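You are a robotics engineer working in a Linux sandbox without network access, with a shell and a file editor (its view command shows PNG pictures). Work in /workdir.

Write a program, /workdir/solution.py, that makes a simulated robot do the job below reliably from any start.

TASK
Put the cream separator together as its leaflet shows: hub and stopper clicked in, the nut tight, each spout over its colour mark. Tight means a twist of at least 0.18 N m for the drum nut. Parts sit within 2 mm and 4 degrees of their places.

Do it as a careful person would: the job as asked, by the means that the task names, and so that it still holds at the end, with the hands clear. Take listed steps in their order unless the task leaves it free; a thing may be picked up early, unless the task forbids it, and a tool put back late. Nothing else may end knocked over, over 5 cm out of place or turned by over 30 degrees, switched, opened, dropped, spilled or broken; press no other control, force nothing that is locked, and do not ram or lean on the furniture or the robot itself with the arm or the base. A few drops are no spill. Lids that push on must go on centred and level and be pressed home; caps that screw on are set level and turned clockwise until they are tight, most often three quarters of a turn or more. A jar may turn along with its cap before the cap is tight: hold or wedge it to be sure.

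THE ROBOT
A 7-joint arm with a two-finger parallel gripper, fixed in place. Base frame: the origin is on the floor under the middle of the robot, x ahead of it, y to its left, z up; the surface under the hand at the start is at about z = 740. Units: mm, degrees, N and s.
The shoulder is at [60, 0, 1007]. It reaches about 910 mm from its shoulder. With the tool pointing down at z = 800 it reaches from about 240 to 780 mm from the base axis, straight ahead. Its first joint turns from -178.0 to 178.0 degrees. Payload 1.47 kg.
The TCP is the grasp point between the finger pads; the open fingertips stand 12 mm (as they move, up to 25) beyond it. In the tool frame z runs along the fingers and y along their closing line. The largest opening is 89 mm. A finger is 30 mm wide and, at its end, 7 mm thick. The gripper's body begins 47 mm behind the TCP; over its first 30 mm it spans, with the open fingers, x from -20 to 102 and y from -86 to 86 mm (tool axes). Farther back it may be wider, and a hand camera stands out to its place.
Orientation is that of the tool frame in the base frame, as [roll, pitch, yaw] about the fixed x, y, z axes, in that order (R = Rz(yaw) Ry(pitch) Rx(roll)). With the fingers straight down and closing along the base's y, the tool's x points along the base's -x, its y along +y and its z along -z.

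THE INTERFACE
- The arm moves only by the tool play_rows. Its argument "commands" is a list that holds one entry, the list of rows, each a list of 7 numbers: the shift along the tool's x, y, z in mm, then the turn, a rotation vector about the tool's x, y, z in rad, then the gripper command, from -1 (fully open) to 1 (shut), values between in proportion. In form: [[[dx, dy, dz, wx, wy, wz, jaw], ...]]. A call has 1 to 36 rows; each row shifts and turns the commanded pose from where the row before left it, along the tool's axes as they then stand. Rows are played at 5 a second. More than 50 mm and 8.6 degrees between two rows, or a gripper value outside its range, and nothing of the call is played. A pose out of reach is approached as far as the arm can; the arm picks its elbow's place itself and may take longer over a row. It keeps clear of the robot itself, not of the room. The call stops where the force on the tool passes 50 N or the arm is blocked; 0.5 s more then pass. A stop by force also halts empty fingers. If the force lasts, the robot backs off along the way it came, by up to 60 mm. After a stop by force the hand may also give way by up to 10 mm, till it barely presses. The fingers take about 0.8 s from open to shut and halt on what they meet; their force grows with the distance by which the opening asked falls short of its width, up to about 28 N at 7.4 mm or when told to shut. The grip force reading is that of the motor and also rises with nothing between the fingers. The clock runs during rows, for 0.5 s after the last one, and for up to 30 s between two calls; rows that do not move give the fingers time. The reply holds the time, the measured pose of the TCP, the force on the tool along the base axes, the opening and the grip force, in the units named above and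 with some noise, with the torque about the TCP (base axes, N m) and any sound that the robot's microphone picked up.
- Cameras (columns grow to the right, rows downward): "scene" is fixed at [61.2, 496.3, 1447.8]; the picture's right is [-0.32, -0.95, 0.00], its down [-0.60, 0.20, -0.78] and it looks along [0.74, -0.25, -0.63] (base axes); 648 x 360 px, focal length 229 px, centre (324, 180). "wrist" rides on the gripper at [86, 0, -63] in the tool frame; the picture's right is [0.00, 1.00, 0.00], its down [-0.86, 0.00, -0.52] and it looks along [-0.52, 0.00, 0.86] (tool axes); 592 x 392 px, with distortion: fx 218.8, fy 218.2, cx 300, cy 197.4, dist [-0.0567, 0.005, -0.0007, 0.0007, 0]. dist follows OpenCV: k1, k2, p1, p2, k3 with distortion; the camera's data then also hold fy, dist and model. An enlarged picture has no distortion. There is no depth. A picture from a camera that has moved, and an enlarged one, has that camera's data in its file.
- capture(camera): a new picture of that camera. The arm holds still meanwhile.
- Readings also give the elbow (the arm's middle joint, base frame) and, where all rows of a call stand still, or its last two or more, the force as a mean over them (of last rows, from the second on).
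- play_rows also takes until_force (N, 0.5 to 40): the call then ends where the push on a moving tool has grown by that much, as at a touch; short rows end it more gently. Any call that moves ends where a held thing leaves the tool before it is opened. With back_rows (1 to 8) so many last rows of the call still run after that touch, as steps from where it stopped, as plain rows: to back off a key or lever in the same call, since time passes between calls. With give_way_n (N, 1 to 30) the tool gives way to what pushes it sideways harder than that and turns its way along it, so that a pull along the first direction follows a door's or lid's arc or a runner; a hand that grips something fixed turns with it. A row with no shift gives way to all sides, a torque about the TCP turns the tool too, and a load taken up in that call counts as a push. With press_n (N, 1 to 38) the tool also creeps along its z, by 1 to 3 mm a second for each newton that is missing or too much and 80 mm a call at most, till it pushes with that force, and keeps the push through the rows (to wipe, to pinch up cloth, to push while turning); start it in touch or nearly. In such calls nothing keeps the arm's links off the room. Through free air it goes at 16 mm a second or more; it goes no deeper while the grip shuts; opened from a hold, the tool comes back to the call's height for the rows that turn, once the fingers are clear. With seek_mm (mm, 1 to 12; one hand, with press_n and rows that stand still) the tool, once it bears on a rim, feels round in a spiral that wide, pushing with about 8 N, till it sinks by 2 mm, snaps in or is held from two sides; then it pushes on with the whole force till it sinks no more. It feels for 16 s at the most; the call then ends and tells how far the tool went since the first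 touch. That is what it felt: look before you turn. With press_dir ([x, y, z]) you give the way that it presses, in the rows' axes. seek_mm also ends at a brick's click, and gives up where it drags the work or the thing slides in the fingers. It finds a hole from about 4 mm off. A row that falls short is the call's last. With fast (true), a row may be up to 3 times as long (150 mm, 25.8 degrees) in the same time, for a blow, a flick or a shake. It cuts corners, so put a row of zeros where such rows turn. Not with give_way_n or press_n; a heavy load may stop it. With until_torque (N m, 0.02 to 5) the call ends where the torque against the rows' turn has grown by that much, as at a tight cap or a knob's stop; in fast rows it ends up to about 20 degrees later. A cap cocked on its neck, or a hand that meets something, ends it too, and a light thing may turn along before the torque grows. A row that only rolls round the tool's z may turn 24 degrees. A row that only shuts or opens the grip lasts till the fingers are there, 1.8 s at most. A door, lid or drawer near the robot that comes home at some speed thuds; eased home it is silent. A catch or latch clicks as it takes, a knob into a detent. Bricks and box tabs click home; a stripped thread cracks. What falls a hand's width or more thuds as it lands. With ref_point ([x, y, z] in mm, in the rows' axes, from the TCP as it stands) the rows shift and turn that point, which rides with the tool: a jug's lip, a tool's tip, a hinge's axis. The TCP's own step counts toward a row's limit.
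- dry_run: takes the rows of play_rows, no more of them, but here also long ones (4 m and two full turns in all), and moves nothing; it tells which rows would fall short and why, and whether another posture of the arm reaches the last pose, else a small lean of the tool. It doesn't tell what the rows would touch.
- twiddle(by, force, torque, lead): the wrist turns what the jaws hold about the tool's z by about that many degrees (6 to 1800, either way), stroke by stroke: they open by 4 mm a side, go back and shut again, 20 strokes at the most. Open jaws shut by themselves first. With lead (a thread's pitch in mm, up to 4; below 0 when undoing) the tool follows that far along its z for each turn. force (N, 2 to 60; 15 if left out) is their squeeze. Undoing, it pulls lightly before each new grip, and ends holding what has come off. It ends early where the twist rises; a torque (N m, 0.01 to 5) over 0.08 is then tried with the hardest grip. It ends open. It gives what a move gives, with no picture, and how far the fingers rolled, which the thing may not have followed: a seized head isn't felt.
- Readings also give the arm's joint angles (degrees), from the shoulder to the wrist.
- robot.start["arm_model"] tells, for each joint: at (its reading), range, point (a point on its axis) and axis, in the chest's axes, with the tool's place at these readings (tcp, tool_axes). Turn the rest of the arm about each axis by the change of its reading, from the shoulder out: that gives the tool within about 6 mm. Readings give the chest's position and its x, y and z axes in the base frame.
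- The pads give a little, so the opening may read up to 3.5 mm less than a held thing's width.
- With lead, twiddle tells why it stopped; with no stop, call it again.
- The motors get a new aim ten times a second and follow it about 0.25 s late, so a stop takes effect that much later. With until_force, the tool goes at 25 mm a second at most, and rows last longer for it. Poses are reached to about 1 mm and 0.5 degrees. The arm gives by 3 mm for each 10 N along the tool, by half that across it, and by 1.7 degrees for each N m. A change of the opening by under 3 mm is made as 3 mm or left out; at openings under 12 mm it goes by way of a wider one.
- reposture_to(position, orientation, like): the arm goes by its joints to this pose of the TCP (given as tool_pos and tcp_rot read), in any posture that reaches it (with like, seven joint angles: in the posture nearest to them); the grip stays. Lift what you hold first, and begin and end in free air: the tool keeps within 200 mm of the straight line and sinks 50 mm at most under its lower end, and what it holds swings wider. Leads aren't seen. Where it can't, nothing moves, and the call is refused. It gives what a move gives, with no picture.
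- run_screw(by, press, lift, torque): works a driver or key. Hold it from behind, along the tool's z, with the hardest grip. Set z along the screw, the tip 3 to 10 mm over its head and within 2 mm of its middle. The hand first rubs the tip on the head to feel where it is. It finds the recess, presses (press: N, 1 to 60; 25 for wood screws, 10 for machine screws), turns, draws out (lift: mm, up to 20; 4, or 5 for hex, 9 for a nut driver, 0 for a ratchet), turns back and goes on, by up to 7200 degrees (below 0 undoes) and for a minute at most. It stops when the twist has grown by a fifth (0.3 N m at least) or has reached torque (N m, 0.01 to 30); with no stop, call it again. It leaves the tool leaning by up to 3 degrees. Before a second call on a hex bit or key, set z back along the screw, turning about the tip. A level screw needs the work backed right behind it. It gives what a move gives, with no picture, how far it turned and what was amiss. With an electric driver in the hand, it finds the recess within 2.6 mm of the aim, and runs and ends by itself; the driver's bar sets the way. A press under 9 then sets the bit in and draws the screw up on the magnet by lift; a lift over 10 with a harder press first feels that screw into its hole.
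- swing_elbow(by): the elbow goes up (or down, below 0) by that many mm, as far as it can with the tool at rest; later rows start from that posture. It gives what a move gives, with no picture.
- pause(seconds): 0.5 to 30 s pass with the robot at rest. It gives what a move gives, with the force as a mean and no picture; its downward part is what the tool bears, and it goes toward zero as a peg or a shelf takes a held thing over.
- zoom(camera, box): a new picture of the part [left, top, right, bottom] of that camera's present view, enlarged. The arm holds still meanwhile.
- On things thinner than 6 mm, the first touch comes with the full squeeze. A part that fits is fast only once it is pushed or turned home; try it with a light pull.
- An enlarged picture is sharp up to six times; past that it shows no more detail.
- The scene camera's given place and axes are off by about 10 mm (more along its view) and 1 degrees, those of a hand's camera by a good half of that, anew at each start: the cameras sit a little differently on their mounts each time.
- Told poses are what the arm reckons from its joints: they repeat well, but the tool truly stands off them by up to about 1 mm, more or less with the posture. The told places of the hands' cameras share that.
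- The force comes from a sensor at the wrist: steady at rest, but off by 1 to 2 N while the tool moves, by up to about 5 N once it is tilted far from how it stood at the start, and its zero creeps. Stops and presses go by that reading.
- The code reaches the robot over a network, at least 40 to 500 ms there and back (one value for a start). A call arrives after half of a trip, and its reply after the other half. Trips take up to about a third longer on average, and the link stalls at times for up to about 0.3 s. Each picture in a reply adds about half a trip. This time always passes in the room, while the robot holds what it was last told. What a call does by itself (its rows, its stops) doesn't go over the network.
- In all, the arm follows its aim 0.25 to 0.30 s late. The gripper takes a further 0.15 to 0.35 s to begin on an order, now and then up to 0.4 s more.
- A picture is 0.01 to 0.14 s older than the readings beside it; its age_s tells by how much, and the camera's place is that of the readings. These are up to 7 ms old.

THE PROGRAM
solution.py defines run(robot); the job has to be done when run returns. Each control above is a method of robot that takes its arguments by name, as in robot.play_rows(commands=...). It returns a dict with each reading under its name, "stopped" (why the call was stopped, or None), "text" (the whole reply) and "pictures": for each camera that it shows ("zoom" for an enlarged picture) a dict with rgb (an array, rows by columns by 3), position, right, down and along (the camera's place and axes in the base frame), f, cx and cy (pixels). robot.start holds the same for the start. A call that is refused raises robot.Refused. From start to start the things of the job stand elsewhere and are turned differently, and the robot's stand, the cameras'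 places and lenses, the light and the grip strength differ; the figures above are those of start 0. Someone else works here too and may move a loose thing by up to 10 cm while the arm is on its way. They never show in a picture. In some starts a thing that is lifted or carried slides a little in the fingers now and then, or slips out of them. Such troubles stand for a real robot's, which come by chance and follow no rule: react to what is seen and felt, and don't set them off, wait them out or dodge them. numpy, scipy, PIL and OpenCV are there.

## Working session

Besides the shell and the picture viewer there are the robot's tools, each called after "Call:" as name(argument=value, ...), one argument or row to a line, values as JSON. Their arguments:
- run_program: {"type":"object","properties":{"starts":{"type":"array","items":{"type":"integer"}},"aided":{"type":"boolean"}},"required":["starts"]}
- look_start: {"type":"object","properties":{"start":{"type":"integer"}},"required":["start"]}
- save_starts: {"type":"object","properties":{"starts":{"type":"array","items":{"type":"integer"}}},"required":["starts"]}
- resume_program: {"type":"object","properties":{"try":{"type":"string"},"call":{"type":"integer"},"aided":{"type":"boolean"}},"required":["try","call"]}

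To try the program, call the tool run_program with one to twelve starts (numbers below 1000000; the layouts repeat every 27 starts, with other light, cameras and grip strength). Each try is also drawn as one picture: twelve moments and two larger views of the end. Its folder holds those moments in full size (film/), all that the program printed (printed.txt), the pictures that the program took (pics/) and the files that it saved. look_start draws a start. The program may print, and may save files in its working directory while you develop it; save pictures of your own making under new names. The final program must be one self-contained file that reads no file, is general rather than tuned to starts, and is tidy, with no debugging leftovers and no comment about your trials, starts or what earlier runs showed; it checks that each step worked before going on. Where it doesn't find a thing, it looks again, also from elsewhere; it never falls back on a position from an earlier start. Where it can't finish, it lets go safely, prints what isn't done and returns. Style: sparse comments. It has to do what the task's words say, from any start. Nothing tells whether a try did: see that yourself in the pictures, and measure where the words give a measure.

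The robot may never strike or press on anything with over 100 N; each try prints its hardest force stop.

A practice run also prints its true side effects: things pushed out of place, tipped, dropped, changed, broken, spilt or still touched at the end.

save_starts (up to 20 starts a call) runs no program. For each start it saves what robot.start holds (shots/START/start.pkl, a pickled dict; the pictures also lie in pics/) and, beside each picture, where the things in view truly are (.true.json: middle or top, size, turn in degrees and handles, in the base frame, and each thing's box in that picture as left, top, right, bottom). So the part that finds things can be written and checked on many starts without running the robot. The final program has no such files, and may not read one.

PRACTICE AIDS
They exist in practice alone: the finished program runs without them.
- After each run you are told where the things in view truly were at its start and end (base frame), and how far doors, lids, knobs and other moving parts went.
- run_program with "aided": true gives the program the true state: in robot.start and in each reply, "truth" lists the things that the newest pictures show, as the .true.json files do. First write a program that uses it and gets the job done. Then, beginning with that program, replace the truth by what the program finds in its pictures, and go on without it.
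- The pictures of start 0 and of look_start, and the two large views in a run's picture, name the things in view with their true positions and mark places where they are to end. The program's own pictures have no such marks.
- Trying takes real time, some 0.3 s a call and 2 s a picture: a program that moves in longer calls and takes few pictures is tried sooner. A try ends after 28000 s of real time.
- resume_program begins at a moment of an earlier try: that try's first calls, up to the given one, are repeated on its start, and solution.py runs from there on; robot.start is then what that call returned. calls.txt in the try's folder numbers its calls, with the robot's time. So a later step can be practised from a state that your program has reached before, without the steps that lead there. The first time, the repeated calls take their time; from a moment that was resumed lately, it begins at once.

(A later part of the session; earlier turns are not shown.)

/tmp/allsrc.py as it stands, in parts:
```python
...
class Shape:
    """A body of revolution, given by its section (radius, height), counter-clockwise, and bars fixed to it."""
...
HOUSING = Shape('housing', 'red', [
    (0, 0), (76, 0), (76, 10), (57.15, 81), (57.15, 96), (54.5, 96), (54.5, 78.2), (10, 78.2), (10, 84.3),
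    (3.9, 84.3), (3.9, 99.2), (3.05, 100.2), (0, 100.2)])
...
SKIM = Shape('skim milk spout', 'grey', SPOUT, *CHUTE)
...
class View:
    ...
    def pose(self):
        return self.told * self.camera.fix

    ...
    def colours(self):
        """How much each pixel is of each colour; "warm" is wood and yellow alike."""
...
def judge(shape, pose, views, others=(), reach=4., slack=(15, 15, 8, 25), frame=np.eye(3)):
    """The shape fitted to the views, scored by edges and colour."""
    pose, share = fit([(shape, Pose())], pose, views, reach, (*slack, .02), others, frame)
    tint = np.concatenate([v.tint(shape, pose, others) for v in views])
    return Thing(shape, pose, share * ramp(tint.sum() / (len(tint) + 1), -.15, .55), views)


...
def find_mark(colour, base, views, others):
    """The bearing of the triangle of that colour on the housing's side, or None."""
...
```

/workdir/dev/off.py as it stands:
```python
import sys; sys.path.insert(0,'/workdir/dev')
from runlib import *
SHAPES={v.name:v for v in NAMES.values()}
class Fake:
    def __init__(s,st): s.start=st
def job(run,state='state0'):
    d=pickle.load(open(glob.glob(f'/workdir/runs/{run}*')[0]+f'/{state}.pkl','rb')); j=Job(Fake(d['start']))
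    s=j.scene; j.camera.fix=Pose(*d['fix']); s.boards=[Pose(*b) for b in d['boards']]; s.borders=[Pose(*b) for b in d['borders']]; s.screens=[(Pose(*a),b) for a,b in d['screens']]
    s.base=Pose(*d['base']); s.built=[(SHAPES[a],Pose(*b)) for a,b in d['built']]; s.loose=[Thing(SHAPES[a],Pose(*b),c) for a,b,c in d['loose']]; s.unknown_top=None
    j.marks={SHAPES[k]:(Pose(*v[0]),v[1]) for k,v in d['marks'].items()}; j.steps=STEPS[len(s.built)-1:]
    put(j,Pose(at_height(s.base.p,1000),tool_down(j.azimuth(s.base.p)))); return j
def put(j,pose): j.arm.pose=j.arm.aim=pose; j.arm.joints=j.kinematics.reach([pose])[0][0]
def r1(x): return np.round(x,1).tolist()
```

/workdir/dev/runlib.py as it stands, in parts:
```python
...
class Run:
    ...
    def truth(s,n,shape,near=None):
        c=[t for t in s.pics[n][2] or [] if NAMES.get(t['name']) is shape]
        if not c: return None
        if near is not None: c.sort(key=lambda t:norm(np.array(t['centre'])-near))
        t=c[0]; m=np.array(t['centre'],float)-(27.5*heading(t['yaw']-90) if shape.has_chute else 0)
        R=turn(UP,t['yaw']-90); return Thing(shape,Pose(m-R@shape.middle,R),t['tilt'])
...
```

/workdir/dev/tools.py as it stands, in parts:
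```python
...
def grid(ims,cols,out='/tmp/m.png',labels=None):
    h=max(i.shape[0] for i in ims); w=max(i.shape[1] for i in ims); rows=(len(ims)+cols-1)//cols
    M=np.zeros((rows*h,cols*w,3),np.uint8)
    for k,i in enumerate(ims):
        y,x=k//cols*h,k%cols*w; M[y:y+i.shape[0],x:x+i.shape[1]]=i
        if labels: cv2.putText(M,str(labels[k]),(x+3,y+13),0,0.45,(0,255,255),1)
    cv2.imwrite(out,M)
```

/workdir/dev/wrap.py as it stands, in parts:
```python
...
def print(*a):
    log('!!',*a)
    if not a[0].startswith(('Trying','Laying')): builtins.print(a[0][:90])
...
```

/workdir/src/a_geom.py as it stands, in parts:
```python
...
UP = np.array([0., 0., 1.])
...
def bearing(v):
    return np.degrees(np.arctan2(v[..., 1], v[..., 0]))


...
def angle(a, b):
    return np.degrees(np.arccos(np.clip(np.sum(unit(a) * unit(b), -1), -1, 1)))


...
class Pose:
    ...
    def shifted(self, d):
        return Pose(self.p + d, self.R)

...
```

View /tmp/m.png

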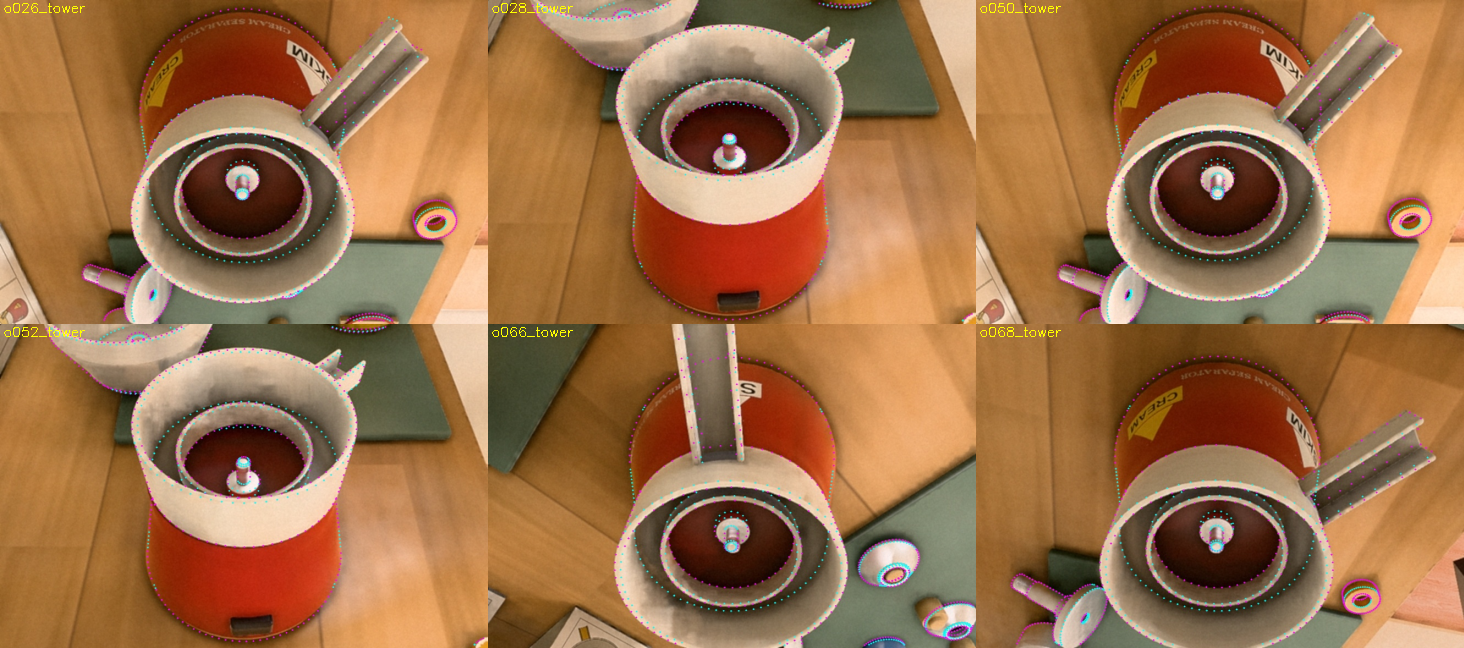

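```bash
cd /workdir; cat > /tmp/a.py <<'EOF'
from off import *
r=Run('042'); j=job('038_start3'); b=j.scene.base; print(b.p)
SEAM=Shape('seam','grey',[(0,-5),(60,-5),(60,1),(0,1)])
for n in (26,28,50,52,62,64,66,68,70,72,74,76,79,81):
    v=r[n]; sk=r.truth(n,SKIM); sk.pose.p=b.p+UP*90
    s=judge(SKIM,sk.pose,[v],[(HOUSING,b)],2.5,(3,3,.02,.01))
    h0=judge(HOUSING,b,[v],[s],2.5,(2,2,.02,.01))
    out=[]
    for d in ((0,0,0),(1.5,-1.5,0)):
        h=judge(HOUSING,b.shifted(d),[v],[s,(SEAM,b.shifted(UP*96))],2.5,(2,2,.02,.01)); out.append(r1(h.pose.p-b.p)[:2])
    d=v.pose.p-b(( 0,0,60))
    print(n,'az %.0f slant %.0f'%(bearing(d),angle(d,UP)),'old',r1(h0.pose.p-b.p)[:2],'new',out,'%.2f'%h.score,'skim',r1(s.pose.p-b.p)[:2],'mark',find_mark('yellow',b,[v],[s]),find_mark('yellow',b.shifted((1.3,-1,0)),[v],[s]))
v=r[68]; ims=[np.uint8(np.dstack([v.colours[c] for c in ('blue','yellow','red')])*255),np.uint8(np.clip(v.rgb,0,255))[...,::-1]]
grid([cv2.resize(i[:200,100:400],None,fx=2,fy=2) for i in ims],2)
EOF
./py /tmp/a.py
```

```text
[421.46886565 379.29203569 739.11008985]
26 az -46 slant 30 old [0.2, -0.1] new [[-0.3, 1.5], [0.6, -0.2]] 0.39 skim [-0.5, 0.1] mark None None
28 az 136 slant 39 old [0.7, -0.3] new [[0.5, -0.1], [2.4, -2.4]] 0.45 skim [-0.1, -0.2] mark None None
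50 az -46 slant 30 old [0.1, -0.1] new [[0.1, 0.5], [0.3, -0.1]] 0.38 skim [0.0, -1.3] mark None None
52 az 136 slant 39 old [0.6, -0.3] new [[0.0, 0.3], [2.3, -2.2]] 0.45 skim [0.6, -1.6] mark None None
62 az -46 slant 30 old [0.0, 0.1] new [[0.1, 0.2], [0.2, 0.0]] 0.38 skim [0.7, -0.8] mark None None
64 az 136 slant 39 old [0.9, -0.5] new [[0.5, -0.1], [2.6, -2.3]] 0.43 skim [1.7, -1.4] mark None None
66 az -90 slant 32 old [0.0, 0.2] new [[0.0, 0.1], [0.1, 0.1]] 0.43 skim [1.0, -0.6] mark None None
68 az -31 slant 32 old [0.1, -0.1] new [[0.1, -0.0], [0.4, -0.3]] 0.43 skim [0.9, -1.0] mark 4.329584473397279 None
70 az -150 slant 31 old [0.4, 0.1] new [[0.3, -0.0], [0.3, -0.2]] 0.45 skim [1.4, -0.8] mark None None
72 az 29 slant 31 old [0.0, -0.3] new [[0.1, -0.2], [0.2, -0.3]] 0.45 skim [0.7, -1.3] mark 3.6592687487536835 None
74 az 151 slant 41 old [0.8, -0.3] new [[0.5, 0.1], [2.8, -1.7]] 0.44 skim [1.6, -1.1] mark None None
76 az 89 slant 31 old [0.1, -0.3] new [[0.1, -0.1], [1.4, -2.3]] 0.42 skim [1.1, -1.5] mark None None
79 az -61 slant 32 old [-0.0, -0.0] new [[0.1, -0.0], [0.2, -0.3]] 0.37 skim [0.8, -0.8] mark None None
81 az -105 slant 31 old [-0.2, 0.1] new [[-0.3, 0.1], [-0.1, -0.1]] 0.40 skim [0.8, -0.7] mark None None
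```

View /tmp/m.png

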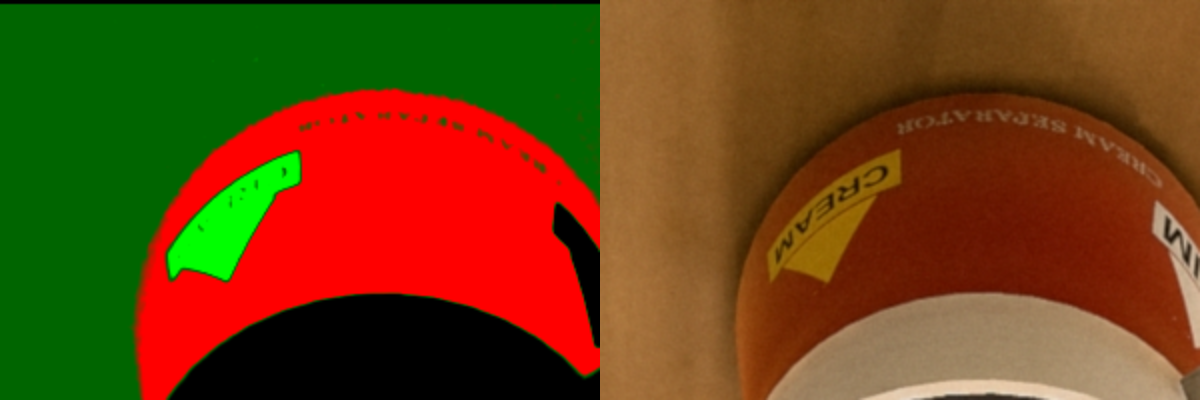

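```bash
cd /workdir; wc -l src/*.py; ls; ls dev
```

```text
  133 src/a_geom.py
  157 src/b_shapes.py
  232 src/c_vision.py
  254 src/d_detect.py
  124 src/e_scene.py
  144 src/f_arm.py
   97 src/g_grips.py
  272 src/h_worker.py
  604 src/i_job.py
 2017 total
dev
mkdev.sh
mkexp.sh
pics
py
runs
shots
solution.py
src
start0
summ.py
base.py
bundle.py
data.py
drift.py
exp.py
fix.pkl
fix0.pkl
fix1.pkl
fix10.pkl
fix11.pkl
fix12.pkl
fix13.pkl
fix14.pkl
fix2.pkl
fix3.pkl
fix4.pkl
fix5.pkl
fix6.pkl
fix7.pkl
fix8.pkl
fix9.pkl
good1.pkl
good20.pkl
good3.pkl
good5.pkl
lg
mont.py
off.py
runlib.py
showdata.py
sm
sol_038.py
sub.py
tools.py
v0.py
v1.py
v2.py
wrap.py
```

```bash
cd /workdir; cat src/h_worker.py
```

```text
# ---------------------------------------------------------------- moving about and looking

class Mishap(Exception):
    """Something is not as it was taken to be; the step can be tried again."""


class Stuck(Exception):
    """The job can't go on."""


def slant(toward, degrees):
    """A direction that points down, tipped toward a bearing."""
    return heading(toward) * np.sin(np.radians(degrees)) - UP * np.cos(np.radians(degrees))


def around(centre, reach, height=0.):
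    return centre + np.vstack([heading(np.arange(0, 360, 30.)) * reach + UP * z for z in (0, height)])


class Worker:
    def __init__(self, robot):
        self.robot, self.arm, self.camera = robot, Arm(robot), Camera(robot.start)
        self.kinematics = self.arm.kinematics
        self.scene = Scene(self.kinematics.shoulder)
        self.held, self.grip = None, None

    def azimuth(self, point):
        return bearing(point - self.scene.shoulder)

    def effort(self, poses, *others):
        """Joint angles for the poses and what it costs to get there, and to the poses beside them."""
        q, cost = self.kinematics.reach(poses)
        cost = cost + np.abs(q - self.arm.joints) @ [.5, .2, 0, .2, .3, .3, .35]
        for beside in others:
            cost += .5 * self.kinematics.solve([b.p for b in beside], [b.R for b in beside], q)[1]
        return q, cost

    def choose(self, poses, costs=0., least=20., ample=45., opening=None):
        room = Room(self.scene)
        q, effort = self.effort(poses)
        best, _ = cheapest(costs + effort, lambda i: crowding(min(room.gaps(
            poses[i], opening or self.arm.opening, self.held, self.kinematics.links(q[i]))), least, ample))
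        if best is None:
            raise Mishap('there is no room for the hand')
        return poses[best]

    def check_hold(self):
        if self.held and self.arm.opening < .45 * self.grip.width:
            shape, self.held = self.held.shape, None
            raise Mishap(f'the {shape.name} slipped out of the fingers')

    def route(self, goal):
        """A way to the goal on which the joints turn evenly, raised where it passes over things."""
        arm, room = self.arm, Room(self.scene)
        end = self.kinematics.reach([goal])[0][0]
        count = int(max(norm(goal.p - arm.pose.p) / 25, np.abs(end - arm.joints)[4:].max() / .13,
                        abs(wrap(self.azimuth(goal.p) - self.azimuth(arm.pose.p))) / 3)) + 2
        t = np.linspace(0, 1, count)[:, None]
        q = arm.joints + t * (end - arm.joints)
        p, R, links, _ = self.kinematics.forward(q)
        sag = np.linspace(arm.pose.p[2], goal.p[2], count) - p[:, 2]
        p += ((1 - t) * (arm.pose.p - p[0]) + t * (goal.p - p[-1])) * [1, 1, 0] + UP * sag[:, None]
        R[0], R[-1] = arm.pose.R, goal.R

        def gap(i, lift=0):
            return min(room.gaps(Pose(p[i] + UP * lift, R[i]), arm.opening, self.held, links[i] + UP * (sag[i] + lift)))

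        way = np.r_[0, np.cumsum(norm(np.diff(p, axis=0)) + 100 * norm(np.diff(R[..., 0], axis=0)))]
        need = np.minimum(np.minimum(gap(0) + .3 * way, gap(-1) + .3 * (way[-1] - way)), 26) - 1
        lifts = np.array([next((lift for lift in range(0, 330, 15) if gap(i, lift) >= need[i]), 0) for i in range(count)])
        last = gap(-1)
        z = np.pad(np.where(lifts > 0, p[:, 2] + lifts, 0), 1)
        z = np.maximum(p[:, 2], np.max([z[:-2], z[1:-1], z[2:]], 0))
        p[:, 2] = np.minimum(np.maximum.accumulate(z), np.maximum.accumulate(z[::-1])[::-1])
        for _ in range(5):
            far = ~np.isfinite(self.kinematics.solve(p, R, q)[1]) & (norm((p - self.scene.shoulder)[:, :2]) > 550)
            if not far.any():
                break
            p[far] -= 10 * heading(self.azimuth(p[far]))
        return [Pose(*pose) for pose in zip(p, R)] + [goal], end, last

    def travel(self, goal):
        arm = self.arm
        for attempt in range(4):
            path, joints, gap = self.route(goal)
            path.reverse()
            slow = 1
            while gap < 35 and slow < len(path) and norm(path[slow].p - goal.p) < 35 - gap:
                slow += 1
            if gap >= 35:
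                arm.move(*path[::-1], step=36.)
            elif arm.move(*path[:slow - 1:-1], step=36.):
                arm.feel(*path[slow - 1::-1], force=8., step=5.)
            self.check_hold()
            off = max(norm(arm.pose.p - goal.p), 2 * angle(arm.pose.R.T, goal.R.T).max())
            if off < 3:
                return
            if arm.stopped and 'force' in arm.stopped:
                arm.shift(UP * 30)
                raise Mishap('the hand met something on its way')
            if attempt and arm.shift(UP * 80):
                arm.jump(goal.shifted(UP * 80), joints)
        raise Mishap('the arm does not get there')

    def photo(self, points=None):
        height, width = self.camera.picture['rgb'].shape[:2]
        box = [0, 0, width, height] if points is None else self.camera.box(self.arm.pose, points)
        return View(self.robot.zoom(camera='wrist', box=box)['pictures']['zoom'], self.camera, self.arm.opening)

    def in_sight(self, tool, points):
        """The share of the points that the camera would see from that pose of the tool."""
        eye, load = tool * self.camera.mount, tool * self.held.pose
        x, y, z = eye.local(points).T
        hidden = boxes_block(hand_boxes(self.arm.opening)[:13], tool.local(points), self.camera.mount.p)
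        hidden |= self.held.shape.blocks(load.local(points), load.local(eye.p))
        return np.mean((np.abs(x) < 1.1 * z) & (np.abs(y) < .8 * z) & ~hidden)

    def look(self, points, along, distance=270., aim=(0, -.2), yaw=None):
        """Brings the camera to see the points along about that direction, and takes a picture."""
        target, poses, costs = (points.min(0) + points.max(0)) / 2, [], []
        while self.held and aim[1] > -.65 and not self.in_sight(Pose(), self.camera.mount([[0, 300 * aim[1] + 60, 300]])):
            aim = 0, aim[1] - .15
        for turned, pitch, more in product(range(0, 360, 15), range(-10, 70, 10), (0, 50, 110)):
            R = tool_down(turned, pitch)
            eye = Pose(R=R) * self.camera.mount
            ray = eye.R @ unit([*aim, 1])
            poses.append(Pose(target - (distance + more) * ray - eye.p, R))
            costs.append((angle(ray, along) / 8) ** 2 + more / 20 + (0 if yaw is None else (wrap(turned - yaw) / 20) ** 2))
            for shape, pose in self.scene.tower[::4]:
                if norm((pose.p - target)[:2]) > 90:
                    line = np.linspace(target, target - distance * ray, 12)
                    costs[-1] += 3 * np.any((norm((line - pose.p)[:, :2]) < 90) & (line[:, 2] < pose.p[2] + shape.height))
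        if not self.held and self.arm.jaw > -1:
            self.arm.grip(FULLY_OPEN)
        self.travel(self.choose(poses, np.array(costs), 35., 60.))
        return self.photo(points)

    def scan(self, spots, sides=(-70, 70), reach=125.):
        views = []
        for side in sides:
            views += [self.look(around(spot, reach, 30), slant(self.azimuth(spot) + side, 20)) for spot in spots]
            spots = spots[::-1]
        return views

    def sweep(self, offset):
        """Wide pictures of all that lies around the robot."""
        azimuths = np.arange(-45, 100, 28) + offset
        views = []
        for azimuth in azimuths[::1 if self.azimuth(self.arm.pose.p) < 25 else -1]:
            pose = Pose(at_height(self.scene.shoulder, 1030 + abs(offset) * 3) + 450 * heading(azimuth), tool_down(azimuth, 36))
            if self.arm.jump(pose, self.kinematics.reach([pose])[0][0]):
                views.append(self.photo())
        return views

    def get_bearings(self):
        """Finds the boards and the housing, and on the housing the camera's true place."""
        scene, views = self.scene, []
        for offset in (0, 14, -10):
            views += self.sweep(offset)
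            boards = find_boards(views, scene.shoulder)
            if boards:
                grid = level_grid(at_height((boards[0].p + boards[1].p) / 2, TABLE + 4), 400, 6.)
                found = [thing for view in views for thing in detect([HOUSING], [view], grid)]
                if found:
                    break
        else:
            raise Stuck('the boards and the housing were not found')
        scene.lay_out(boards, views)
        self.align_camera(max(found, key=lambda thing: thing.score * thing.views[0].scale(thing.middle)).pose.p)
        scene.lay_out(find_boards(views, scene.shoulder) or boards, views)

    def align_camera(self, spot):
        stations = [(-130, 15, 230, (.45, -.3)), (-80, 25, 200, (-.5, -.25)), (-30, 20, 300, (.7, -.45)),
                    (10, -10, 190, (0, -.1)), (50, 25, 290, (-.7, -.4)), (95, 5, 210, (0, -.45)), (140, 20, 240, (.3, -.1))]
        sightings = []
        for _ in range(4):
            for yaw, tip, distance, aim in stations:
                yaw += self.azimuth(spot)
                view = self.look(around(at_height(spot, TABLE), 100, 100), slant(yaw + 180, tip), distance, aim, yaw)
                for shape, pose in detect([HOUSING], [view], level_grid(at_height(spot, TABLE + 4), 130)):
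                    thing = judge(shape, Pose(pose(shape.middle) - shape.middle), [view], slack=(20, 20, 20, 1))
                    sightings.append((view, view.pose.local(thing.pose((0, 0, 90)))))
                    spot = thing.pose.p
            stations.reverse()
            if len(sightings) >= 6:
                spot, errors = calibrate(self.camera, sightings[-9:])
                far = [view for (view, _), error in zip(sightings[-9:], errors) if error < 1.5]
                if len(far) > .8 * len(errors) and self.align_closely(spot, far):
                    return
        raise Stuck('the housing could not be measured')

    def align_closely(self, spot, far):
        """Adds views from as near as the work is done; tells whether the housing stood still for them."""
        near = []
        for yaw in (-135, -45, 45, 135)[::1 if self.arm.joints[6] > 0 else -1]:
            self.travel(Pose(spot + UP * 130, tool_down(self.azimuth(spot) + yaw)))
            near.append(self.photo(around(spot + UP * 90, 62)))
        self.scene.base = Pose(refine_camera(self.camera, far + near, spot))
        return all(judge(HOUSING, self.scene.base, [view], (), 1., (.2, .2, .2, .1)).score > .25 for view in near)

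    def survey(self, shapes, sides=(-70, 70), rests=None):
        """Looks over the whole table for the shapes; takes what it finds as the loose things."""
        scene = self.scene
        left, right = scene.boards
        spots = [left((x, y, 0)) for x, y in ((-105, -100), (-105, 115), (105, -100), (105, 115))]
        spots += [(left((0, 150, 0)) + right((0, 150, 0))) / 2]
        spots += [right((x, y, 0)) for x, y in ((-95, 110), (-95, -95), (105, 110), (105, -95))]
        views = self.scan(spots, sides)
        scene.boards = find_boards(views, scene.shoulder) or scene.boards
        self.place_tower(views_of(scene.tower[0], views), 8.)
        scene.loose = []
        grid = level_grid(at_height((left.p + right.p) / 2, TABLE + 6), 620)
        scene.loose = detect(shapes, views, grid, scene.others(), rests, scene.on_table(grid))
        scene.unknown_top = None
        scene.place_boards(views)
        return views

    def search(self, shapes, spot, sides=(-70, 70), rests=None):
        """Looks around a spot for the shapes, and adds what it finds to the loose things."""
        spot = at_height(spot, TABLE + 6)
        grid, views = level_grid(spot, 200), self.scan([spot], sides, 140.)
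        found = detect(shapes, views, grid, self.scene.others(), rests, self.scene.on_table(grid))
        self.scene.loose += found
        return found

    def place_tower(self, views, reach=3., others=()):
        """Brings the tower's place up to date; tells whether it showed there."""
        scene = self.scene
        starts = [scene.base] + [scene.base.shifted(heading(a) * reach) for a in range(0, 360, 90) if reach > 3]
        slack = (10, 10, .02, .01, .01) if reach > 3 else (.6, .6, .03, .01, .01)
        pose, share = max((fit(scene.showing, start, views, 3., slack, [*scene.loose, *others]) for start in starts),
                          key=lambda result: result[1])
        if share > .25:
            scene.base = Pose(at_height(pose.p, scene.base.p[2]))
        return share > .25

    def gauge(self):
        """Measures the housing and the parts on it from opposite sides, so that the camera's errors cancel."""
        scene, bases = self.scene, []
        points, places = around(scene.base.p, 80, scene.top), {shape: [] for shape, _ in scene.showing[1:]}
        toward = self.azimuth(scene.base.p)
        for side in sorted((-90, 90), key=lambda side: heading(toward + side) @ self.arm.pose.p):
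            view = self.look(points, slant(toward + side, 38), 200 + scene.top / 2)
            if not self.place_tower([view]):
                self.find_tower()
                return self.gauge()
            things = scene.others()
            housing, *parts = [judge(*thing, [view], [t for t in things if t is not thing], 2.5, (2, 2, .02, .01))
                               for thing in things[len(scene.loose):]]
            bases.append(housing.pose.p)
            for part in parts:
                places[part.shape] += [part.pose.p - housing.pose.p] * int(part.score > .15)
        scene.base = Pose(at_height(np.mean(bases, 0), scene.base.p[2]))
        for shape, place in scene.built:
            if shape in ROAMING and len(places.get(shape, ())) == 2:
                place.p[:2] = np.mean(places[shape], 0)[:2]

    def find_tower(self):
        """Looks for the housing afresh, with all that is on it."""
        scene = self.scene
        spot, top = scene.base.p, scene.top
        for side in (180, 90, -90, 0):
            view = self.look(around(spot, 170, top), slant(self.azimuth(spot) + side, 15), 330.)
            shape, place = max(scene.showing, key=lambda part: (part[0].radius > 50, part[1].p[2]))
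            for guess in guesses(shape, [view], level_grid(spot + place.p + UP * 4, 150), (0,), 3):
                scene.base = Pose(at_height(guess.middle, spot[2]), scene.base.R)
                if self.place_tower([view], 8.):
                    return
            scene.base = Pose(spot, scene.base.R)
        raise Stuck('the housing is no longer to be found')
```

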